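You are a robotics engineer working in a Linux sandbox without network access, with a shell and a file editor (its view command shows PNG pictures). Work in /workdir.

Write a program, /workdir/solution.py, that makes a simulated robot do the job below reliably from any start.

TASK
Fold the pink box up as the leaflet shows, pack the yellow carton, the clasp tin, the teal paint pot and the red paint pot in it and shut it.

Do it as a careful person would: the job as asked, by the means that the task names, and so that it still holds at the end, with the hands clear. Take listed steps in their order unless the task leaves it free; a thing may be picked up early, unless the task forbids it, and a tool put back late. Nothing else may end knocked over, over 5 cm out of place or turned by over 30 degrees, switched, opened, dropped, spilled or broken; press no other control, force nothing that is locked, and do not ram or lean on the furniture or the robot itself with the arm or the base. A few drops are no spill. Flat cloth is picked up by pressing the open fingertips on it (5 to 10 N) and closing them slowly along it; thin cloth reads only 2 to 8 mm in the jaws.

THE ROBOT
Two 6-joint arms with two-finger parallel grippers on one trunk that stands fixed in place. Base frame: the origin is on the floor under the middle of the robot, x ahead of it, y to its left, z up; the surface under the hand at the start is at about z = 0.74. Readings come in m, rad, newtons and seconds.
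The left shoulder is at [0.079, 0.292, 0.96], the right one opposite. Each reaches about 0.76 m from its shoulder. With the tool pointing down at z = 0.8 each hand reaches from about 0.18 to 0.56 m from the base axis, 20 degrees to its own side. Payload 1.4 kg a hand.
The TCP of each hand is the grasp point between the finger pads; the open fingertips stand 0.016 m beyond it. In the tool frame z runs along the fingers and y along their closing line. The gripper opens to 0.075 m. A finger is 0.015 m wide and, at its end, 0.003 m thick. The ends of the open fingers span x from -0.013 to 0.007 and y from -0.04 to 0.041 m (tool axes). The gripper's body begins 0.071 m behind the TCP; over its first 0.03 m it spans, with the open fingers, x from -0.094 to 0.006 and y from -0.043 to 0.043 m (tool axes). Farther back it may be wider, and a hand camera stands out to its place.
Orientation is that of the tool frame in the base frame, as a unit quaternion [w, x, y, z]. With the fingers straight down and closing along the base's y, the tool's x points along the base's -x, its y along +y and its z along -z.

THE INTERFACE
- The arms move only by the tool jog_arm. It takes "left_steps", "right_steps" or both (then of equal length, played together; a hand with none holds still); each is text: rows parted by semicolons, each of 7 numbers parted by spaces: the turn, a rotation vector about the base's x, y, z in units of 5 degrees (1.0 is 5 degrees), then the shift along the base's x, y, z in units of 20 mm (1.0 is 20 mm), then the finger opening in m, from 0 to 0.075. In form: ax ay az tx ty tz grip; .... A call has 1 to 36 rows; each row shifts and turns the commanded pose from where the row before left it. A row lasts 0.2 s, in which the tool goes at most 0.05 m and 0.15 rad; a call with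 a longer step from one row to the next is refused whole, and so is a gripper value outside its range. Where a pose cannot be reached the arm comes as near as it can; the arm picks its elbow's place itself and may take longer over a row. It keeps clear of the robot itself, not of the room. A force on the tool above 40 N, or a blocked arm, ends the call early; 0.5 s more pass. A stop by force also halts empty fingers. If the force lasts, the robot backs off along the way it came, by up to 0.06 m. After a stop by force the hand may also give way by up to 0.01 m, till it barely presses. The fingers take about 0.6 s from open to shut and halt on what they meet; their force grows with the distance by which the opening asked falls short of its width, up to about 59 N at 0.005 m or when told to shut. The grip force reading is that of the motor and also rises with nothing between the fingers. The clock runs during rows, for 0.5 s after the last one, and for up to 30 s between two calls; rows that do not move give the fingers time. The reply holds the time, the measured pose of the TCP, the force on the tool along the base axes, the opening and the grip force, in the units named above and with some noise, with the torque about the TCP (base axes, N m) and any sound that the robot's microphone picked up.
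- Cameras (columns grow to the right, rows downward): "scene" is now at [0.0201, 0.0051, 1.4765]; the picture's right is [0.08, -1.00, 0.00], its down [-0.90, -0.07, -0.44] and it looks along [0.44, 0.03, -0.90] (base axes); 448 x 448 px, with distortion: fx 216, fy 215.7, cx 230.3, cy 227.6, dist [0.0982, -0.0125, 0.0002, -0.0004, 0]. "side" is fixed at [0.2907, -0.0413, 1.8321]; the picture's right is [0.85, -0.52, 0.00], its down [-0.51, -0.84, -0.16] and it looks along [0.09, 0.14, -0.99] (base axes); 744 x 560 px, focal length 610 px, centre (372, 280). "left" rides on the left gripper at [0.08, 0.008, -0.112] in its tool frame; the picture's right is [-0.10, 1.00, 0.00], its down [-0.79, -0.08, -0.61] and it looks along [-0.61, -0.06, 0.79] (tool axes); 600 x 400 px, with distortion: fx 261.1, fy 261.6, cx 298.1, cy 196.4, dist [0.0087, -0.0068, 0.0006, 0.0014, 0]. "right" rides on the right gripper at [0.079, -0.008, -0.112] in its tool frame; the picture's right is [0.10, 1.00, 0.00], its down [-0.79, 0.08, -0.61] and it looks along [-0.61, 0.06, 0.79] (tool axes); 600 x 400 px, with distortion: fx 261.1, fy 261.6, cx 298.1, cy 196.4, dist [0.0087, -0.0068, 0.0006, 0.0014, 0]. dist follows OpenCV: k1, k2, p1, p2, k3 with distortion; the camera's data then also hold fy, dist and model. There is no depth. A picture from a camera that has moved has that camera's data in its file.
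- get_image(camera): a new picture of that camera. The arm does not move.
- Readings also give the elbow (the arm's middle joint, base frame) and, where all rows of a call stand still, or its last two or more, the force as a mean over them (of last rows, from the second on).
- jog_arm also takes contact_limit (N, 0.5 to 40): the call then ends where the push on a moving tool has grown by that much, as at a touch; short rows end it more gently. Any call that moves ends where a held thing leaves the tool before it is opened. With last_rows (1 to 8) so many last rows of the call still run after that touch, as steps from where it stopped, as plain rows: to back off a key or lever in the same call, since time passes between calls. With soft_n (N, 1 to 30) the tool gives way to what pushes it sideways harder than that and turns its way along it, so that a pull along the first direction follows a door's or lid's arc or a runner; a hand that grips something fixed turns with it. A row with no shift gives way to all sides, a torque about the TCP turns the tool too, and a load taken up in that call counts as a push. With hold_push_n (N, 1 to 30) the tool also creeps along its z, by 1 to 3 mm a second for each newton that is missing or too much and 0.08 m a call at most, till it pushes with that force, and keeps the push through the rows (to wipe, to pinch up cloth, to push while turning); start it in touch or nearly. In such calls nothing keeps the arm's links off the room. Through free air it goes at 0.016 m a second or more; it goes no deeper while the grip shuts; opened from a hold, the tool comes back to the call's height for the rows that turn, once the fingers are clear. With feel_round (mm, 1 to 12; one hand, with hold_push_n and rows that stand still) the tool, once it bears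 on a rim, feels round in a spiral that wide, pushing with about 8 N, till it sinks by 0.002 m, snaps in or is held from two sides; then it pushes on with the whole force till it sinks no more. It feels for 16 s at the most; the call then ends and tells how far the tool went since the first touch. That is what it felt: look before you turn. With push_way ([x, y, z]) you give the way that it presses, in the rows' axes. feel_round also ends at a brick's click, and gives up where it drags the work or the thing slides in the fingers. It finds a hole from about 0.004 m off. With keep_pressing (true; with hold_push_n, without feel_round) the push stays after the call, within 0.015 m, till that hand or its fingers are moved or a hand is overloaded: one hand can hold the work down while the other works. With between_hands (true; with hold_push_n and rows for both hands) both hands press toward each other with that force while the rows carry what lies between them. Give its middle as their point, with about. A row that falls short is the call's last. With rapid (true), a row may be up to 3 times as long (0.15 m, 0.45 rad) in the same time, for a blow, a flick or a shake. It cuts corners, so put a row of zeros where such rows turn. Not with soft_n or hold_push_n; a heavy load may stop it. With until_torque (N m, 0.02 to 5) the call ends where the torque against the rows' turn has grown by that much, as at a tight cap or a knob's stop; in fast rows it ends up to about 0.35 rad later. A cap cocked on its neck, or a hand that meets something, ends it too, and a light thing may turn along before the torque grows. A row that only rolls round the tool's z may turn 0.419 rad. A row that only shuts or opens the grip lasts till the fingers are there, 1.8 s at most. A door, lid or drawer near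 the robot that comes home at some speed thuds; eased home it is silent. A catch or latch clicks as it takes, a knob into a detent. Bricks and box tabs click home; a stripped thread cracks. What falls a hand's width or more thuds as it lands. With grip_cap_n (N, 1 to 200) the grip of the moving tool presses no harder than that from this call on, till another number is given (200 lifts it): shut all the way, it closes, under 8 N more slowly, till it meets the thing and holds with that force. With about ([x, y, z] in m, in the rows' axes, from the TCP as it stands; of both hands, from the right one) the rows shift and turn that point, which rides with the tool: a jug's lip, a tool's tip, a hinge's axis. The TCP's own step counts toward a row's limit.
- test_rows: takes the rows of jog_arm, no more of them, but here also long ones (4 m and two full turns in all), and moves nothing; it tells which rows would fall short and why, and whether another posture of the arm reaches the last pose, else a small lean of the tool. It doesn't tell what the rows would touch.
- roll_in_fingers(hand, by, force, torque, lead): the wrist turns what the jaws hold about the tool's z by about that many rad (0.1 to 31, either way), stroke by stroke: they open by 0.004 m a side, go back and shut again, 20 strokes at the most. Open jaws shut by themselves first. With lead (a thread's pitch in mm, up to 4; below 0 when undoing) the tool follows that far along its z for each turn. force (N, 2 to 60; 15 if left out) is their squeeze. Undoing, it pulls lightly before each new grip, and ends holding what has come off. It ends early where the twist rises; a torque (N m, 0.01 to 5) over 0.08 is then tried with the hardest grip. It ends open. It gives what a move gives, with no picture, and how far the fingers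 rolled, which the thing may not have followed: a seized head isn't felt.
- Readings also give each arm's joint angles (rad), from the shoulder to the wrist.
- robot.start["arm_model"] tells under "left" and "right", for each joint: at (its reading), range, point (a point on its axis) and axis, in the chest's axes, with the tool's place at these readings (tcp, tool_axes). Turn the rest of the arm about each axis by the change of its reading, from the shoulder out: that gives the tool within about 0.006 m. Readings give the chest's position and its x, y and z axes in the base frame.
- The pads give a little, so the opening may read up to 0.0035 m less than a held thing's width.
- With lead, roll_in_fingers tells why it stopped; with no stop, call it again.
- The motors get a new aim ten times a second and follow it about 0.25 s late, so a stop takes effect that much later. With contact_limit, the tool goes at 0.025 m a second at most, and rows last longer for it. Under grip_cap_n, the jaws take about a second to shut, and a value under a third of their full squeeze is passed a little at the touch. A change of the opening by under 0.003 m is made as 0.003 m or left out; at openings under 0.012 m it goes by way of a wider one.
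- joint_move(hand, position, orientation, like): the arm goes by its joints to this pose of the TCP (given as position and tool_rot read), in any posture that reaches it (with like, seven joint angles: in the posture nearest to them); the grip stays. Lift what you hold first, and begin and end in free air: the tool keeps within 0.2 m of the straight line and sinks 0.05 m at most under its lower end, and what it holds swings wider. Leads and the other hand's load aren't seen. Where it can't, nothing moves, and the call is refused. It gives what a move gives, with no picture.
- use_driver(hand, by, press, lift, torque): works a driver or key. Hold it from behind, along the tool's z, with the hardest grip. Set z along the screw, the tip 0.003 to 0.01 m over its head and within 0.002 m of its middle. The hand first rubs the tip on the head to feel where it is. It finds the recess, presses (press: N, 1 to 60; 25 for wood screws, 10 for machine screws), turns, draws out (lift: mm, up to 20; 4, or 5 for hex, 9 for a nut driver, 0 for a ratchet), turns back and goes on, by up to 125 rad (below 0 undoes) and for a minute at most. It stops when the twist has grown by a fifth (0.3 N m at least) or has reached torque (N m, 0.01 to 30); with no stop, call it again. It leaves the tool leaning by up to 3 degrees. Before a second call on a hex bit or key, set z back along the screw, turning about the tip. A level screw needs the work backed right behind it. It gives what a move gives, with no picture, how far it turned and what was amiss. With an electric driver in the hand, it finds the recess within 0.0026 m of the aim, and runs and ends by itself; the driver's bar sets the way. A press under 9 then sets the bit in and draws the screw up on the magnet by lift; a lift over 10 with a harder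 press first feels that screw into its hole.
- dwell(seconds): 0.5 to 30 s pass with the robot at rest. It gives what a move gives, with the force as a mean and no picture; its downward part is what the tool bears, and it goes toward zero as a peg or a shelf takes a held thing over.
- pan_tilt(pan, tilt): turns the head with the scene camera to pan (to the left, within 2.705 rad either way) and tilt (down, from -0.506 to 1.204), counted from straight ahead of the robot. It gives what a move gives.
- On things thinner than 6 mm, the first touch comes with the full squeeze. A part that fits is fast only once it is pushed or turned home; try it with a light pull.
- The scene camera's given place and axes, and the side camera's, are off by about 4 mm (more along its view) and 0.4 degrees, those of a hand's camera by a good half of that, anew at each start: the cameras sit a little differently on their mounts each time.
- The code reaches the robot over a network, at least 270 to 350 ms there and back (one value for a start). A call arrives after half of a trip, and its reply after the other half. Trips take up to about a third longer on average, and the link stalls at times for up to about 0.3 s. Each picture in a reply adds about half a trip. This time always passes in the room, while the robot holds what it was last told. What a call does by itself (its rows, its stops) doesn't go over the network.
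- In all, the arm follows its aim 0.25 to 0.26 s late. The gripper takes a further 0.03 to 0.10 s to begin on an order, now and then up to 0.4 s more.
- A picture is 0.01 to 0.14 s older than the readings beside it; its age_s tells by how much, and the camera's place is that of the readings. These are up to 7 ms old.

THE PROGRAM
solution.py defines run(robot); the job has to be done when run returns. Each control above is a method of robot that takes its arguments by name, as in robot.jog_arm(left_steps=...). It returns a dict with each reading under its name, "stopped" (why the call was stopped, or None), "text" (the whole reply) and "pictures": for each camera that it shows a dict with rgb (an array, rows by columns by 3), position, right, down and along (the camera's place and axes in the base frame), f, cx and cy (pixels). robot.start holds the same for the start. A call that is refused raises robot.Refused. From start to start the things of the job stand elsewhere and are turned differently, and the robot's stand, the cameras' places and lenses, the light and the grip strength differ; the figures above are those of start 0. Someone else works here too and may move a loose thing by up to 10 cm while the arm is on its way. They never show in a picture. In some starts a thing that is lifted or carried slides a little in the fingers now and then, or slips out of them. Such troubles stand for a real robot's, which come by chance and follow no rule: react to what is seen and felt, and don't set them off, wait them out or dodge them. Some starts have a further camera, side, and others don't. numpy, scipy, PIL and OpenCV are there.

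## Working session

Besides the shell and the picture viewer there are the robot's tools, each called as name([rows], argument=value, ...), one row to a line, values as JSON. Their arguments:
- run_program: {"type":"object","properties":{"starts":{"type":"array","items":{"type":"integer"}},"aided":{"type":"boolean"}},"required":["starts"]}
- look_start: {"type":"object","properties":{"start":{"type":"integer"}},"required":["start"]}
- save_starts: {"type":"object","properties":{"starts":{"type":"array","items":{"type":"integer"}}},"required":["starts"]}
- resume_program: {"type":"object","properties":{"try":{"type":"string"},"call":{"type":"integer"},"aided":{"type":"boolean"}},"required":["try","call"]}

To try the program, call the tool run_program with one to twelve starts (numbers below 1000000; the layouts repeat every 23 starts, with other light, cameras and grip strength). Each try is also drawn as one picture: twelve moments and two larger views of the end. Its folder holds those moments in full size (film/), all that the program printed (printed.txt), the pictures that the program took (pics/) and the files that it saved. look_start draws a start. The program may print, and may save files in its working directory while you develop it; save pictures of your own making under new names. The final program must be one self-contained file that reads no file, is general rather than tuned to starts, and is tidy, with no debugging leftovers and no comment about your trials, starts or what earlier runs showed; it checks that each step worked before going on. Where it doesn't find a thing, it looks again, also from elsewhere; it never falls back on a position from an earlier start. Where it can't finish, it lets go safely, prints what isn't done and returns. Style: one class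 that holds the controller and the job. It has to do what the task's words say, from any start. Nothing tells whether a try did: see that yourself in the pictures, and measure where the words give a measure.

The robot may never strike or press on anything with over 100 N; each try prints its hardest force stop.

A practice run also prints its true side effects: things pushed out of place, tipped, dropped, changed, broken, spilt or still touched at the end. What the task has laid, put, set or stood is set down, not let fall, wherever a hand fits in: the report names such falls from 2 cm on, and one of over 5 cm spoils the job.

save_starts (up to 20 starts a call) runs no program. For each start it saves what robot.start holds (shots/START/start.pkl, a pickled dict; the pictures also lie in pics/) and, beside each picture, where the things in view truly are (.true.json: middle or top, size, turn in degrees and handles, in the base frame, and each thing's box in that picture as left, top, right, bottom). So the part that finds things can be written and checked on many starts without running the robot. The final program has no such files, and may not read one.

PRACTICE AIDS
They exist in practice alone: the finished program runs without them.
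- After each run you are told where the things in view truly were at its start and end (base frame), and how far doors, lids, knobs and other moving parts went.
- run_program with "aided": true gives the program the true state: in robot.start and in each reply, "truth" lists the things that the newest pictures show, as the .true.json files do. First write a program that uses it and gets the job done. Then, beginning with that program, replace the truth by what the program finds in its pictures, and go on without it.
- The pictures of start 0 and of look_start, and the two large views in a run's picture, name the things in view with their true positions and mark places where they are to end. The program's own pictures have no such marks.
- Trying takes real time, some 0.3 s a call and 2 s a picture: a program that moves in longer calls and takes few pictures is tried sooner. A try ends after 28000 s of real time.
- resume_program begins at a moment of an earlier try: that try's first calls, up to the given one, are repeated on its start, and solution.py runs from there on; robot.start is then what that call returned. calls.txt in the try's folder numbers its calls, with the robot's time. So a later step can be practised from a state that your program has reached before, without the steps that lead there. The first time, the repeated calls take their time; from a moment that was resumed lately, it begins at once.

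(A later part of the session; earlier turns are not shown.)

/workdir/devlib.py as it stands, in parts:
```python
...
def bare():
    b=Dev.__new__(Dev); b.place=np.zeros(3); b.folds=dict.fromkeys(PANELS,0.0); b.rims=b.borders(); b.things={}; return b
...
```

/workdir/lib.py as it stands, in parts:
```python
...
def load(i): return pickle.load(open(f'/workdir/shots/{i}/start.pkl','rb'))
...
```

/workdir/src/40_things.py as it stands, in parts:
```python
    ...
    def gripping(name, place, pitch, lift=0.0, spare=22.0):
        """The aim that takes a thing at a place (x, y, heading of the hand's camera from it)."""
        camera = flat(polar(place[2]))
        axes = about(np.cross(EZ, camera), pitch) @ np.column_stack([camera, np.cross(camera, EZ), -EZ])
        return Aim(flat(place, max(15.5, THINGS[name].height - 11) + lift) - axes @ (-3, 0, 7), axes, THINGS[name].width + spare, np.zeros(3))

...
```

run_program(starts=[33], aided=true)

```text
start 33: the program ran to its end; ended at 38 s after 93 calls; force stops 0; side effects: none; picture: runs/052_start33/film.png
truly, at the start (base frame, m): pink box middle [0.364, 0.107, 0.741], turned -62.0 degrees; yellow carton middle [0.516, -0.107, 0.753], turned 5.0 degrees; pink box inside top [0.366, 0.108, 0.743], turned -62.0 degrees; clasp tin middle [0.355, -0.149, 0.751], turned 8.0 degrees; teal paint pot middle [0.207, 0.249, 0.756], turned 67.0 degrees; red paint pot middle [0.314, 0.336, 0.756], turned -92.0 degrees; pink box left side middle [0.314, 0.204, 0.741], turned to 0.0 degrees (shut 90.0, open 0.0); pink box left back ear middle [0.397, 0.247, 0.741], turned to 0.0 degrees (shut 90.0, open 0.0); pink box left front ear middle [0.228, 0.159, 0.741], turned to -0.0 degrees (shut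 90.0, open 0.0); pink box back wall middle [0.448, 0.151, 0.741], turned to -0.0 degrees (shut 90.0, open 0.0); pink box right front ear middle [0.33, -0.034, 0.741], turned to -0.0 degrees (shut 90.0, open 0.0); pink box left lid wing middle [0.483, 0.282, 0.741], turned to 0.0 degrees (shut 90.0, open 0.0); pink box inner wall middle [0.236, 0.04, 0.741], turned to 0.0 degrees (shut 90.0, open 0.0); pink box wall top middle [0.258, 0.052, 0.741], turned to -0.0 degrees (shut 90.0, open 0.0); pink box front wall middle [0.281, 0.064, 0.741], turned to -0.0 degrees (shut 90.0, open 0.0); pink box lid middle [0.527, 0.193, 0.741], turned to -0.0 degrees (shut 90.0, open 0.0)
truly, at the end (base frame, m): pink box middle [0.364, 0.107, 0.741], turned -62.0 degrees; yellow carton middle [0.516, -0.107, 0.753], turned 5.0 degrees; pink box inside top [0.366, 0.108, 0.743], turned -62.0 degrees; clasp tin middle [0.355, -0.149, 0.751], turned 8.0 degrees; teal paint pot middle [0.207, 0.249, 0.756], turned 67.0 degrees; red paint pot middle [0.314, 0.336, 0.756], turned -92.0 degrees; pink box left side middle [0.314, 0.204, 0.741], turned to 0.0 degrees (shut 90.0, open 0.0); pink box left front ear middle [0.228, 0.159, 0.741], turned to -0.0 degrees (shut 90.0, open 0.0); pink box left back ear middle [0.397, 0.247, 0.741], turned to 0.0 degrees (shut 90.0, open 0.0); green clay dish middle [0.24, 0.476, 0.751], turned -90.0 degrees; stepped side panel middle [0.45, 0.482, 0.854], turned -90.0 degrees; pink box front wall middle [0.281, 0.064, 0.741], turned to -0.0 degrees (shut 90.0, open 0.0); price tag middle [0.325, 0.52, 0.765], turned -90.0 degrees; pink box wall top middle [0.258, 0.052, 0.741], turned to -0.0 degrees (shut 90.0, open 0.0); folded t-shirt middle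 [0.35, -0.513, 0.771], turned -89.0 degrees; pink box left lid wing middle [0.483, 0.282, 0.741], turned to 0.0 degrees (shut 90.0, open 0.0)
truly, parts that move: pink box left side turns from 90 (shut) to 0 (open) degrees: 0 at the start, 0 to 0 on the way, 0 at the end; pink box left back ear turns from 90 (shut) to 0 (open) degrees: 0 at the start, 0 to 0 on the way, 0 at the end; pink box left front ear turns from 90 (shut) to 0 (open) degrees: -0 at the start, -0 to -0 on the way, -0 at the end; pink box back wall turns from 90 (shut) to 0 (open) degrees: -0 at the start, -0 to -0 on the way, -0 at the end; pink box right front ear turns from 90 (shut) to 0 (open) degrees: -0 at the start, -0 to -0 on the way, -0 at the end; pink box left lid wing turns from 90 (shut) to 0 (open) degrees: 0 at the start, 0 to 0 on the way, 0 at the end; pink box inner wall turns from 90 (shut) to 0 (open) degrees: 0 at the start, 0 to 0 on the way, 0 at the end; pink box wall top turns from 90 (shut) to 0 (open) degrees: -0 at the start, -0 to -0 on the way, -0 at the end
```

```bash
cd /workdir && python3 - <<'E'
from devlib import *
o=pickle.load(open('runs/052_start33/reach.pkl','rb')); b=bare(); b.skew={h:np.zeros(15) for h in SIDE}
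seen=set()
for x,y,hd,p,sl,cl,t in o:
    a=b.gripping('teal paint pot',(x,y,hd),p); c=GRIPPER+(0,a.grip/2,16); P=a.tcp+np.vstack([c,c*(1,-1,1)])@a.axes.T
    db=np.hypot(P[:,0]-60,P[:,1]-300).min()
    key=t[:25]
    if key not in seen: seen.add(key); print(t[:400])
    ok='short' not in t
    if not ok or cl<10 or db<110: print(x,y,hd,p,'sl %.2f cl %.0f base %.0f'%(sl,cl,db),'OK' if ok else t[t.find('('):][:75])
E
```

```text
left hand would fall short: row 1, 2 (row 1: the arm would meet the robot's body; short by 0.034 m and 0.401 rad; no clear posture reaches the last pose from here)
207 249 45 -8 sl 0.17 cl -71 base 83 (row 1: the arm would meet the robot's body; short by 0.034 m and 0.401 rad
207 249 45 8 sl 0.13 cl -50 base 74 (row 1: the arm would meet the robot's body; short by 0.026 m and 0.279 rad
207 249 75 -8 sl 0.31 cl -41 base 91 (row 1: the arm would meet the robot's body; short by 0.025 m and 0.227 rad
207 249 75 8 sl 0.24 cl -30 base 90 (row 1: the arm would meet the robot's body; short by 0.02 m and 0.175 rad;
207 249 75 24 sl 0.26 cl -23 base 96 (row 1: the arm would meet the robot's body; short by 0.017 m and 0.157 rad
207 249 105 -8 sl 0.43 cl -9 base 109 (row 1: the arm would meet the robot's body; short by 0.019 m and 0.122 rad
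207 249 105 8 sl 0.25 cl -20 base 90 (row 1: the arm would meet the robot's body; short by 0.023 m and 0.14 rad;
207 249 105 24 sl 0.13 cl -27 base 73 (row 1: the arm would meet the robot's body; short by 0.027 m and 0.157 rad
207 249 135 -8 sl 0.51 cl 6 base 72 (row 2: the arm would meet the robot's body; short by 0.04 m and 0.0 rad; n
207 249 135 8 sl 0.26 cl -25 base 52 (row 1: the arm would meet the robot's body; short by 0.089 m and 0.349 rad
207 249 135 24 sl 0.03 cl -72 base 52 (row 1: the arm would meet the robot's body; short by 0.125 m and 0.489 rad
every row is in reach
207 249 165 -8 sl 0.53 cl 31 base 68 OK
207 249 165 8 sl 0.26 cl -43 base 30 (row 1: the arm would meet the robot's body; short by 0.107 m and 0.175 rad
207 249 195 -8 sl 0.49 cl 31 base 80 OK
207 249 195 8 sl 0.26 cl -43 base 69 (row 1: the arm would meet the robot's body; short by 0.07 m and 0.122 rad;
207 249 195 24 sl 0.05 cl -104 base 69 (row 1: the arm would meet the robot's body; short by 0.115 m and 0.14 rad;
207 249 225 -8 sl 0.40 cl 6 base 103 (row 2: the arm would meet the robot's body; short by 0.041 m and 0.0 rad; 
207 249 225 8 sl 0.25 cl -25 base 86 (row 1: the arm would meet the robot's body; short by 0.009 m and 0.035 rad
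207 249 225 24 sl 0.17 cl -72 base 76 (row 1: the arm would meet the robot's body; short by 0.019 m and 0.07 rad;
207 249 255 -8 sl 0.27 cl -9 base 89 (row 1: the arm would meet the robot's body; short by 0.019 m and 0.122 rad
207 249 255 8 sl 0.24 cl -20 base 96 (row 1: the arm would meet the robot's body; short by 0.023 m and 0.14 rad;
207 249 255 24 sl 0.19 cl -27 base 93 (row 1: the arm would meet the robot's body; short by 0.027 m and 0.157 rad
207 249 285 -8 sl 0.12 cl -41 base 65 (row 1: the arm would meet the robot's body; short by 0.025 m and 0.227 rad
200 120 45 -8 sl 0.60 cl -78 base 164 (row 1: the arm would meet the robot's body; short by 0.05 m and 0.471 rad;
200 120 45 8 sl 0.53 cl -57 base 160 (row 1: the arm would meet the robot's body; short by 0.043 m and 0.401 rad
200 120 45 24 sl 0.47 cl -38 base 162 (row 1: the arm would meet the robot's body; short by 0.035 m and 0.332 rad
200 120 75 -8 sl 0.74 cl -48 base 171 (row 1: the arm would meet the robot's body; short by 0.04 m and 0.297 rad;
200 120 75 8 sl 0.54 cl -37 base 163 (row 1: the arm would meet the robot's body; short by 0.039 m and 0.279 rad
200 120 75 24 sl 0.38 cl -30 base 145 (row 1: the arm would meet the robot's body; short by 0.038 m and 0.262 rad
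200 120 105 -8 sl 0.74 cl -16 base 141 (row 1: the arm would meet the robot's body; short by 0.039 m and 0.209 rad
200 120 105 8 sl 0.55 cl -27 base 110 (row 1: the arm would meet the robot's body; short by 0.039 m and 0.192 rad
200 120 105 24 sl 0.29 cl -34 base 90 (row 1: the arm would meet the robot's body; short by 0.042 m and 0.209 rad
200 120 135 -8 sl 0.73 cl -1 base 139 (row 1: the arm would meet the robot's body; short by 0.009 m and 0.035 rad
200 120 135 8 sl 0.55 cl -32 base 101 (row 1: the arm would meet the robot's body; short by 0.021 m and 0.07 rad;
200 120 135 24 sl 0.27 cl -79 base 73 (row 1: the arm would meet the robot's body; short by 0.136 m and 0.419 rad
200 120 165 8 sl 0.55 cl -50 base 132 OK
200 120 165 24 sl 0.33 cl -111 base 123 (row 1: the arm would meet the robot's body; short by 0.008 m and 0.0 rad; 
200 120 195 8 sl 0.54 cl -50 base 158 OK
200 120 195 24 sl 0.45 cl -111 base 149 (row 1: the arm would meet the robot's body; short by 0.008 m and 0.0 rad; 
200 120 225 -8 sl 0.53 cl -1 base 162 (row 1: the arm would meet the robot's body; short by 0.009 m and 0.035 rad
200 120 225 8 sl 0.44 cl -32 base 167 (row 1: the arm would meet the robot's body; short by 0.022 m and 0.07 rad;
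200 120 225 24 sl 0.20 cl -79 base 161 (row 1: the arm would meet the robot's body; short by 0.031 m and 0.087 rad
200 120 255 -8 sl 0.10 cl -16 base 120 (row 1: the arm would meet the robot's body; short by 0.039 m and 0.209 rad
230 320 75 -8 sl 0.24 cl -18 base 102 (row 1: the arm would meet the robot's body; short by 0.006 m and 0.052 rad
230 320 75 8 sl 0.20 cl -7 base 94 (row 2: the arm would meet the robot's body; short by 0.044 m and 0.0 rad; 
230 320 105 -8 sl 0.39 cl 14 base 108 OK
230 320 105 8 sl 0.30 cl 3 base 103 OK
230 320 105 24 sl 0.30 cl -4 base 107 (row 2: the arm would meet the robot's body; short by 0.051 m and 0.0 rad; 
230 320 135 8 sl 0.31 cl -2 base 107 OK
230 320 135 24 sl 0.17 cl -49 base 88 (row 2: the arm would meet the robot's body; short by 0.045 m and 0.0 rad; 
230 320 165 -8 sl 0.58 cl 54 base 84 OK
230 320 165 8 sl 0.32 cl -20 base 56 (row 1: the arm would meet the robot's body; short by 0.073 m and 0.122 rad
230 320 165 24 sl 0.07 cl -81 base 46 (row 1: the arm would meet the robot's body; short by 0.12 m and 0.157 rad;
230 320 195 -8 sl 0.59 cl 54 base 82 OK
230 320 195 8 sl 0.32 cl -20 base 44 (row 1: the arm would meet the robot's body; short by 0.092 m and 0.157 rad
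230 320 195 24 sl 0.06 cl -81 base 16 (row 1: the arm would meet the robot's body; short by 0.119 m and 0.157 rad
230 320 225 -8 sl 0.54 cl 29 base 100 OK
230 320 225 8 sl 0.32 cl -2 base 88 OK
230 320 225 24 sl 0.12 cl -49 base 88 (row 2: the arm would meet the robot's body; short by 0.041 m and 0.0 rad; 
230 320 255 8 sl 0.31 cl 3 base 101 OK
230 320 255 24 sl 0.24 cl -4 base 94 (row 2: the arm would meet the robot's body; short by 0.051 m and 0.0 rad; 
230 320 285 -8 sl 0.31 cl -18 base 105 (row 1: the arm would meet the robot's body; short by 0.006 m and 0.052 rad
230 320 285 8 sl 0.30 cl -7 base 114 (row 2: the arm would meet the robot's body; short by 0.044 m and 0.0 rad; 
230 320 285 24 sl 0.13 cl 0 base 104 (row 2: the arm would meet the robot's body; short by 0.025 m and 0.0 rad; 
230 320 315 -8 sl 0.16 cl -48 base 68 (row 1: the arm would meet the robot's body; short by 0.016 m and 0.192 rad
200 400 105 -8 sl 0.25 cl -16 base 105 (row 1: the arm would meet the robot's body; short by 0.036 m and 0.209 rad
200 400 105 8 sl 0.22 cl -27 base 96 (row 1: the arm would meet the robot's body; short by 0.036 m and 0.192 rad
200 400 135 -8 sl 0.40 cl -1 base 109 (row 1: the arm would meet the robot's body; short by 0.008 m and 0.035 rad
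200 400 135 8 sl 0.31 cl -32 base 104 (row 1: the arm would meet the robot's body; short by 0.02 m and 0.07 rad; 
200 400 135 24 sl 0.30 cl -79 base 106 (row 1: the arm would meet the robot's body; short by 0.029 m and 0.087 rad
200 400 165 8 sl 0.32 cl -50 base 109 OK
200 400 165 24 sl 0.17 cl -111 base 89 (row 1: the arm would meet the robot's body; short by 0.008 m and 0.0 rad; 
200 400 195 -8 sl 0.58 cl 24 base 85 OK
200 400 195 8 sl 0.33 cl -50 base 55 (row 1: the arm would meet the robot's body; short by 0.127 m and 0.192 rad
200 400 195 24 sl 0.08 cl -111 base 43 (row 1: the arm would meet the robot's body; short by 0.152 m and 0.175 rad
200 400 225 -8 sl 0.59 cl -1 base 82 (row 1: the arm would meet the robot's body; short by 0.008 m and 0.035 rad
200 400 225 8 sl 0.33 cl -32 base 45 (row 1: the arm would meet the robot's body; short by 0.126 m and 0.436 rad
200 400 225 24 sl 0.06 cl -79 base 18 (row 1: the arm would meet the robot's body; short by 0.147 m and 0.506 rad
200 400 255 -8 sl 0.55 cl -16 base 102 (row 1: the arm would meet the robot's body; short by 0.035 m and 0.209 rad
200 400 255 8 sl 0.32 cl -27 base 92 (row 1: the arm would meet the robot's body; short by 0.036 m and 0.192 rad
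200 400 255 24 sl 0.13 cl -34 base 92 (row 1: the arm would meet the robot's body; short by 0.039 m and 0.209 rad
200 400 285 -8 sl 0.44 cl -48 base 116 (row 1: the arm would meet the robot's body; short by 0.036 m and 0.297 rad
200 400 285 8 sl 0.31 cl -37 base 102 (row 1: the arm would meet the robot's body; short by 0.035 m and 0.279 rad
200 400 285 24 sl 0.25 cl -30 base 96 (row 1: the arm would meet the robot's body; short by 0.034 m and 0.262 rad
200 400 315 -8 sl 0.31 cl -78 base 106 (row 1: the arm would meet the robot's body; short by 0.046 m and 0.471 rad
200 400 315 8 sl 0.30 cl -57 base 114 (row 1: the arm would meet the robot's body; short by 0.039 m and 0.401 rad
200 400 315 24 sl 0.11 cl -38 base 104 (row 1: the arm would meet the robot's body; short by 0.032 m and 0.332 rad
```

```bash
cd /workdir; ls; wc -l src/*.py; cat src/00_head.py src/10_arm.py
```

```text
__pycache__
dev.py
devlib.py
dry.py
dry2.py
dry3.py
ed.py
fit0.py
fitbody.py
lib.py
mont.py
old
pics
runs
shots
solution.py
src
start0
states
stiff.py
t0.py
t1.py
t2.py
t_bias.py
t_bias2.py
t_cal.py
t_col.py
t_ears.py
t_fp.py
t_front.py
t_grasp.py
t_hov.py
t_hov2.py
t_layouts.py
t_map.py
t_match.py
t_scene.py
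v
  136 src/00_head.py
  228 src/10_arm.py
  344 src/20_see.py
  447 src/30_fold.py
  298 src/40_things.py
   33 src/50_job.py
 1486 total
"""Folds the pink mailer box, packs the four things of the kit into it and shuts it.

Lengths are in mm, angles of the card in degrees, joint angles in rad. The world frame is the
robot's base frame lifted to the table top. The box has a frame of its own in the middle of its
floor: u runs across it, v towards the lid.
"""
import itertools
from collections import namedtuple
from functools import partial

import cv2
import numpy as np
from scipy import ndimage
from scipy.optimize import least_squares
from scipy.spatial.transform import Rotation

EX, EY, EZ = np.eye(3)
ORIGIN = 740.0 * EZ
SIDE = {"left": 1, "right": -1}
OTHER = {"left": "right", "right": "left"}

# The arms.
JOINT_RANGE = np.array([[-2.58, 2.58], [-1.536, 2.059], [0.035, 3.054],
                        [-1.536, 1.536], [0.035, 3.107], [-2.059, 2.059]])
JOINT_STIFFNESS = 1e3 * np.array([320, 350, 350, 17, 16.5, 10])
JOINT_FRICTION = 1e-3 * np.array([0.7, 1.5, 1.5, 4.5, 4.5, 5.0])
UPPER_ARM, FOREARM, WRIST, ELBOW_KINK = 264.0, 252.24, 74.0, 0.24017
WRIST_TO_TCP = np.array([44.0, 0.0, 166.3])
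FINGER_END = 16.0
# Spread of an arm's errors: joint zeros, place of the shoulder, place and turn of its camera.
ARM_SPREAD = np.array([.015, .015, .015, .07, .04, .04, 25, 10, 10, 2, 2, 2, .005, .005, .005])

# Corners of a gripper from the middle of its fingertips: x, y outside the finger, z (tool axes).
GRIPPER = np.array([(7, 3, 0), (-13, 3, 0), (6, 12, -28), (-40, 12, -28), (6, 33, -62), (-94, 33, -80),
                    (6, 38, -114), (-94, 38, -120), (82, -10, -128), (105, -10, -146)])
TRUNK_FRONT, TRUNK_TOP = 157.0, 124.0

# The things to pack: the hand that takes each, its size, the sums of log red, green and blue by which it
# stands out from the table, how far its shape alone counts from near, and its place and heading in the box.
Thing = namedtuple("Thing", "hand length width height tints shape slot")
THINGS = {
    "yellow carton": Thing("right", 85, 48, 26, [(3, 3, -3)], 0.6, (29, 20, 0)),
    "clasp tin": Thing("right", 50, 50, 22, [(3, 3, 3)], 1.0, (-45, 20, 0)),
    "teal paint pot": Thing("left", 34, 34, 32, [(-4, 4, 0), (-4, -2, 6)], 0.5, (-32, -29, -90)),
    "red paint pot": Thing("left", 34, 34, 32, [(4, -4, 0), (6, 10, -16)], 0.5, (32, -29, -90)),
}
PACKING_PITCHES = (16, 24, 32)
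ALL_PITCHES = (-8, 0, 8, 16, 24, 32, 41, 50)

# The map of the table.
CELL, MAP_LOW, MAP_HIGH = 4.0, (150, -620), (860, 620)

# The blank: each panel with its parent, a point of its crease, the way out from it, its corners.
CARD = 2.5
Panel = namedtuple("Panel", "parent crease out corners")
Aim = namedtuple("Aim", "tcp axes grip force")


def across(near_width, near, far_width, far):
    """Corners of a panel that lies across the middle line of the blank."""
    return [(-near_width, near), (near_width, near), (far_width, far), (-far_width, far)]


PANELS = {
    "floor": Panel(None, (0, 0), (0, 1), across(86.5, -71.5, 86.5, 71.5)),
    "front wall": Panel("floor", (0, -71.5), (0, -1), across(87.5, -71.5, 87.5, -116.6)),
    "wall top": Panel("front wall", (0, -116.6), (0, -1), across(84, -116.6, 84, -123.4)),
    "inner wall": Panel("wall top", (0, -123.4), (0, -1), across(84, -123.4, 81.5, -167)),
    "back wall": Panel("floor", (0, 71.5), (0, 1), across(87.5, 71.5, 87.5, 116.6)),
    "lid": Panel("back wall", (0, 116.6), (0, 1), across(82, 116.6, 82, 250)),
    "flap": Panel("lid", (0, 250), (0, 1), across(77, 250, 66, 288)),
}
for _name, _parent, _crease, _out, _corners in [
        ("side", "floor", (86.5, 0), (1, 0), [(86.5, -68.2), (132, -68.2), (132, 68.2), (86.5, 68.2)]),
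        ("front ear", "{} side", (110, -68.2), (0, -1),
         [(89.5, -68.2), (130, -68.2), (130, -106), (120, -127), (89.5, -127)]),
        ("back ear", "{} side", (110, 68.2), (0, 1),
         [(89.5, 68.2), (130, 68.2), (130, 101), (120, 121.5), (89.5, 121.5)]),
        ("wing", "lid", (82, 183), (1, 0),
         [(82, 123.5), (94, 127.5), (104, 138), (119.5, 165), (119.5, 229), (82, 244.4)]),
        ("tab", "inner wall", (48, -167), (0, -1), [(31, -167), (64.5, -167), (64, -170), (31.5, -170)])]:
    for _hand, _side in SIDE.items():
        _flip = np.array([-_side, 1])
        PANELS[f"{_hand} {_name}"] = Panel(_parent.format(_hand), _crease * _flip, _out * _flip, _corners * _flip)

SIDES_UP = {f"{hand} {name}": angle for hand in SIDE for name, angle in (("side", 90), ("front ear", 90), ("back ear", 81))}
TRAY = {**SIDES_UP, "front wall": 90, "wall top": 81, "inner wall": 99}

# Where the box stands for each part of the work (x, y from the lane, turn), how far it is folded when
# it gets there, and the room that the hands need beside it (from and to in u, from and to in v).
Station = namedtuple("Station", "place folds room")
STATIONS = {
    "sides": Station((372, 0, -90), {}, (-215, 215, -5, 90)),
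    "front": Station((402, 0, -45), SIDES_UP, (-60, 25, -250, 0)),
    "wings": Station((350, 0, -90), TRAY, (-220, 220, 180, 270)),
    "lid": Station((400, 60, -180), TRAY, (-80, 5, 0, 390)),
}
PIVOT = 60.0
# Points near the blank's rim by which it is drawn over the table.
HOLDS = [(0, -140), (0, 266)] + [(side * u, v) for side in (1, -1) for u, v in
                                 ((108, -95), (108, 0), (108, 92), (98, 195), (55, -140), (45, 266), (50, 0), (50, 150))]


class Stuck(Exception):
    """The job cannot go on."""


def turn(vector):
    """Rotation matrix of a rotation vector."""
    return cv2.Rodrigues(np.asarray(vector, float))[0]


def turn_of(matrix):
    """Rotation vector of a rotation matrix."""
    return Rotation.from_matrix(matrix).as_rotvec()


def about(axis, degrees):
    return turn(np.asarray(axis) * np.radians(degrees))


def unit(vectors):
    return vectors / np.maximum(np.linalg.norm(vectors, axis=-1, keepdims=True), 1e-9)


def flat(point, z=0.0):
    """The point over or under the given one at height z."""
    return np.array([point[0], point[1], z], float)


def polar(degrees):
    return np.array([np.cos(np.radians(degrees)), np.sin(np.radians(degrees))])


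def wrap(degrees, period=360):
    return (degrees + period / 2) % period - period / 2


class BoxPacker:
    """Drives both arms, reads the cameras and does the job."""

    def __init__(self, robot):
        self.robot = robot
        self.reading = robot.start
        self.skew = {hand: np.zeros(15) for hand in SIDE}
        self.mount, self.sent, self.aim, self.lead, self.heading = {}, {}, {}, {}, {}
        for hand in SIDE:
            self.sync(hand)
            tcp, axes = self.sent[hand]
            eye, view = self.read_place(robot.start["pictures"][hand])
            self.mount[hand] = axes.T @ (eye - tcp), axes.T @ view
        self.place = np.zeros(3)
        self.folds = dict.fromkeys(PANELS, 0.0)
        self.rims = self.borders()
        self.things, self.packed = {}, []
        self.table, self.lane, self.clicks = None, 0.0, 0

    # ------------------------------------------------------------------ kinematics

    @staticmethod
    def forward(hand, q):
        """TCP, tool axes and Jacobian of an ideal arm at these joint angles."""
        side = SIDE[hand]
        radial = flat(polar(np.degrees(-side * q[0])))
        level = np.array([-radial[1], radial[0], 0])
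        base = np.array([60.0, 300 * side, 220])
        shoulder = base + 20 * radial
        slopes = q[1], q[1] + q[2] - ELBOW_KINK, q[1] + q[2] + q[3]
        upper, lower, last = (radial * np.sin(a) + EZ * np.cos(a) for a in slopes)
        elbow = shoulder + UPPER_ARM * upper
        cuff = elbow + FOREARM * lower
        wrist = cuff + WRIST * last
        pivot = np.cross(last, level)
        z = last * np.sin(q[4]) - side * level * np.cos(q[4])
        x = -turn(-side * z * q[5]) @ pivot
        axes = np.column_stack([x, np.cross(z, x), z])
        tcp = wrist + axes @ WRIST_TO_TCP
        joints = np.array([-side * EZ, level, level, level, side * pivot, -side * z])
        arms = tcp - np.array([base, shoulder, elbow, cuff, wrist, wrist])
        return tcp, axes, np.hstack([np.cross(joints, arms), joints]).T

    @staticmethod
    def inverse(hand, tcp, axes):
        """Joint angles of an ideal arm for this pose; the elbow is nearly straight where it is too far."""
        side = SIDE[hand]
        wrist = tcp - axes @ WRIST_TO_TCP - (60, 300 * side, 220)
        radial = unit(flat(wrist))
        level = np.array([-radial[1], radial[0], 0])
        z = axes[:, 2]
        pitch = np.arctan2(z @ radial, -z[2])
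        out, up = wrist @ radial - 20 - WRIST * np.sin(pitch), wrist[2] + WRIST * np.cos(pitch)
        bend = np.arccos(np.clip((out ** 2 + up ** 2 - UPPER_ARM ** 2 - FOREARM ** 2)
                                 / (2 * UPPER_ARM * FOREARM), -1, 0.985))
        lift = np.arctan2(out, up) - np.arctan2(FOREARM * np.sin(bend), UPPER_ARM + FOREARM * np.cos(bend))
        pivot = radial * np.cos(pitch) + EZ * np.sin(pitch)
        roll = np.arctan2(np.cross(pivot, axes[:, 0]) @ z, -pivot @ axes[:, 0])
        return np.array([-side * np.arctan2(radial[1], radial[0]), lift, bend + ELBOW_KINK,
                         np.pi - pitch - lift - bend - ELBOW_KINK,
                         np.pi / 2 + side * np.arcsin(z @ level), side * roll])

    def angles(self, hand):
        """The joint angles as they are read."""
        tcp = 1e3 * np.array(self.reading[hand + "_position"]) - ORIGIN
        axes = Rotation.from_quat(np.roll(self.reading[hand + "_tool_rot"], -1)).as_matrix()
        return self.inverse(hand, tcp, axes)

    def true_pose(self, hand, q=None, skew=None):
        """Where the tool truly is at these readings (the present ones by default)."""
        skew = self.skew[hand] if skew is None else skew
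        tcp, axes, _ = self.forward(hand, (self.angles(hand) if q is None else q) + skew[:6])
        return tcp + skew[6:9], axes

    def joints(self, hand, aim):
        """The readings at which the tool truly is at its aim."""
        return self.inverse(hand, aim.tcp - self.skew[hand][6:9], aim.axes) - self.skew[hand][:6]

    def slack(self, hand, aim):
        """How far the arm is from its joint limits and from full stretch at this aim (rad)."""
        q = self.joints(hand, aim)
        return min(*(q - JOINT_RANGE[:, 0]), *(JOINT_RANGE[:, 1] - q), (q[2] - ELBOW_KINK - 0.25) / 2)

    # ------------------------------------------------------------------ moving

    @staticmethod
    def stance(hand, out, tilt=0.0, pitch=0.0):
        """Tool axes with the jaws closing along `out`.

        The hand leans towards `out` by `tilt` and towards its camera by `pitch`. The camera is on
        the robot's side or on the hand's own.
        """
        camera = np.cross(EZ, out)
        camera = camera * np.sign(camera @ (-1, 0.7 * SIDE[hand], 0))
        upright = np.column_stack([camera, np.cross(camera, EZ), -EZ])
        return about(np.cross(EZ, out), tilt) @ about(np.cross(EZ, camera), pitch) @ upright

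    @staticmethod
    def tip_at(point, axes, grip=0.0, finger=None, force=(0, 0, 0)):
        """The aim that puts a fingertip at a point: the one on the side `finger`, else their middle."""
        shift = 0 if finger is None else np.sign(axes[:, 1] @ finger) * grip / 2
        return Aim(point - axes @ (0, shift, FINGER_END), axes, grip, np.array(force, float))

    def tip(self, hand, finger=None):
        """Where that fingertip is now."""
        tcp, axes = self.true_pose(hand)
        return tcp - self.tip_at(np.zeros(3), axes, self.opening(hand), finger).tcp

    def opening(self, hand):
        return 1e3 * self.reading[hand + "_gripper_width"]

    def sync(self, hand):
        """Takes the measured pose for the commanded one."""
        self.sent[hand] = self.forward(hand, self.angles(hand))[:2]
        grip = self.aim[hand].grip if hand in self.aim else min(75.0, self.opening(hand))
        self.aim[hand] = Aim(*self.true_pose(hand), grip, np.zeros(3))
        self.lead[hand], self.heading[hand] = np.zeros(6), np.zeros(6)

    def rows(self, hand, aims, speed):
        """The jog rows along straight lines through the aims, each with the state it leaves."""
        rows, start, (tcp, axes), heading = [], self.aim[hand], self.sent[hand], self.heading[hand]
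        before = self.joints(hand, start)
        for end in aims:
            swing = turn_of(end.axes @ start.axes.T)
            count = max(1, int(np.ceil(max(np.linalg.norm(end.tcp - start.tcp) / (0.2 * speed),
                                           np.linalg.norm(swing) / 0.14))))
            for part in np.arange(1, count + 1) / count:
                aim = Aim(start.tcp + part * (end.tcp - start.tcp), turn(part * swing) @ start.axes,
                          start.grip + part * (end.grip - start.grip), start.force + part * (end.force - start.force))
                q = self.joints(hand, aim)
                heading, before = np.clip(heading + (q - before) / 0.002, -1, 1), q
                load = np.r_[aim.force, np.cross(FINGER_END * aim.axes[:, 2], aim.force)] @ self.forward(hand, q)[2]
                q = q + self.lead[hand] + JOINT_FRICTION * heading + load / JOINT_STIFFNESS
                next_tcp, next_axes, _ = self.forward(hand, np.clip(q, *(JOINT_RANGE + (0.02, -0.02)).T))
                step = np.r_[np.degrees(turn_of(next_axes @ axes.T)) / 5, (next_tcp - tcp) / 20]
                split = int(max(np.linalg.norm(step[:3]) / 1.7, np.linalg.norm(step[3:]) / 2.45)) + 1
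                text = " ".join(f"{x:.4f}" for x in (*step / split, aim.grip / 1e3))
                tcp, axes = next_tcp, next_axes
                rows += [(text, aim, (tcp, axes), heading)] * split
            start = end
        return rows

    def move(self, paths, speed=200.0, **options):
        """Takes each hand in `paths` through its aims; tells whether they got there unhindered."""
        rows = {hand: self.rows(hand, aims, speed) for hand, aims in paths.items()}
        length = max(map(len, rows.values()))
        for own in rows.values():
            own += [(f"0 0 0 0 0 0 {own[-1][1].grip / 1e3:.4f}", *own[-1][1:])] * (length - len(own))
        for first in range(0, length, 36):
            steps = {hand + "_steps": ";".join(row[0] for row in own[first:first + 36]) for hand, own in rows.items()}
            self.reading = self.robot.jog_arm(**steps, **options)
            self.clicks += self.reading["text"].count("click")
            for hand, own in rows.items():
                _, self.aim[hand], self.sent[hand], self.heading[hand] = own[first:first + 36][-1]
            if self.reading["stopped"]:
                bearing = {hand: [aim] for hand, aim in self.aim.items() if hand not in paths and aim.force.any()}
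                for hand in SIDE:
                    self.sync(hand)
                if bearing:
                    self.move(bearing, speed=60)
                return False
            if "out of reach" in self.reading["text"]:
                for hand in paths:
                    self.sync(hand)
                return False
        return True

    def go(self, hand, *aims, **options):
        return self.move({hand: aims}, **options)

    def shifted(self, hand, shift, **changes):
        """The hand's present aim, shifted and without force."""
        aim = self.aim[hand]
        return aim._replace(**{"tcp": aim.tcp + shift, "force": np.zeros(3), **changes})

    def route(self, hand, goal, over):
        """Aims that lead to the goal by the joints, with the TCP at least `over` high on the way."""
        ends = [aim._replace(tcp=flat(aim.tcp, max(over, aim.tcp[2])), force=np.zeros(3))
                for aim in (self.aim[hand], goal)]
        first, last = (self.joints(hand, aim) for aim in ends)
        count = 1 + int(max(np.linalg.norm(ends[1].tcp - ends[0].tcp) / 35,
                            np.linalg.norm(turn_of(ends[1].axes @ ends[0].axes.T)) / 0.13))
        aims = ends[:1] if ends[0].tcp[2] > self.aim[hand].tcp[2] + 1 else []
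        for part in np.arange(1, count + 1) / count:
            tcp, axes = self.true_pose(hand, first + part * (last - first))
            aims.append(goal._replace(tcp=flat(tcp, max(tcp[2], over)), axes=axes, force=np.zeros(3)))
        return aims + [goal]

    def travel(self, goals, over=110.0):
        """Brings each hand in `goals` to its aim through free air."""
        for hand in goals:
            self.lead[hand] = np.zeros(6)
        if not self.move({hand: self.route(hand, goal, over) for hand, goal in goals.items()}):
            raise Stuck("an arm was stopped on its way")

    def settle(self, *hands, within=0.8):
        """Makes up for what the soft joints fall short of the aim."""
        for _ in range(3):
            off = [hand for hand in hands
                   if np.linalg.norm(self.true_pose(hand)[0] - self.aim[hand].tcp) > within]
            if not off:
                return
            for hand in off:
                short = np.clip(self.joints(hand, self.aim[hand]) - self.angles(hand), -0.03, 0.03)
                self.lead[hand] += 0.75 * short
                self.heading[hand] = np.clip(self.heading[hand] + np.clip(short / 0.002, -1.2, 1.2), -1, 1)
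            self.move({hand: [self.aim[hand]] for hand in off})

    def parked(self, hand):
        return Aim(np.array([250.0, 280 * SIDE[hand], 280]), self.stance(hand, EY, pitch=20),
                   self.aim[hand].grip, np.zeros(3))

    def park(self, *hands):
        goals = {hand: self.parked(hand) for hand in hands
                 if np.linalg.norm(self.aim[hand].tcp - self.parked(hand).tcp) > 20}
        if goals:
            self.travel(goals, over=130)

    def swing_aside(self):
        """Both hands from their parking places to where they hide nothing from the head camera."""
        aims = {}
        for hand, side in SIDE.items():
            swing, base = about(EZ, 45 * side), np.array([60.0, 300 * side, 0])
            aim = self.parked(hand)
            aims[hand] = aim._replace(tcp=base + swing @ (aim.tcp - base), axes=swing @ aim.axes)
        self.travel(aims)
```

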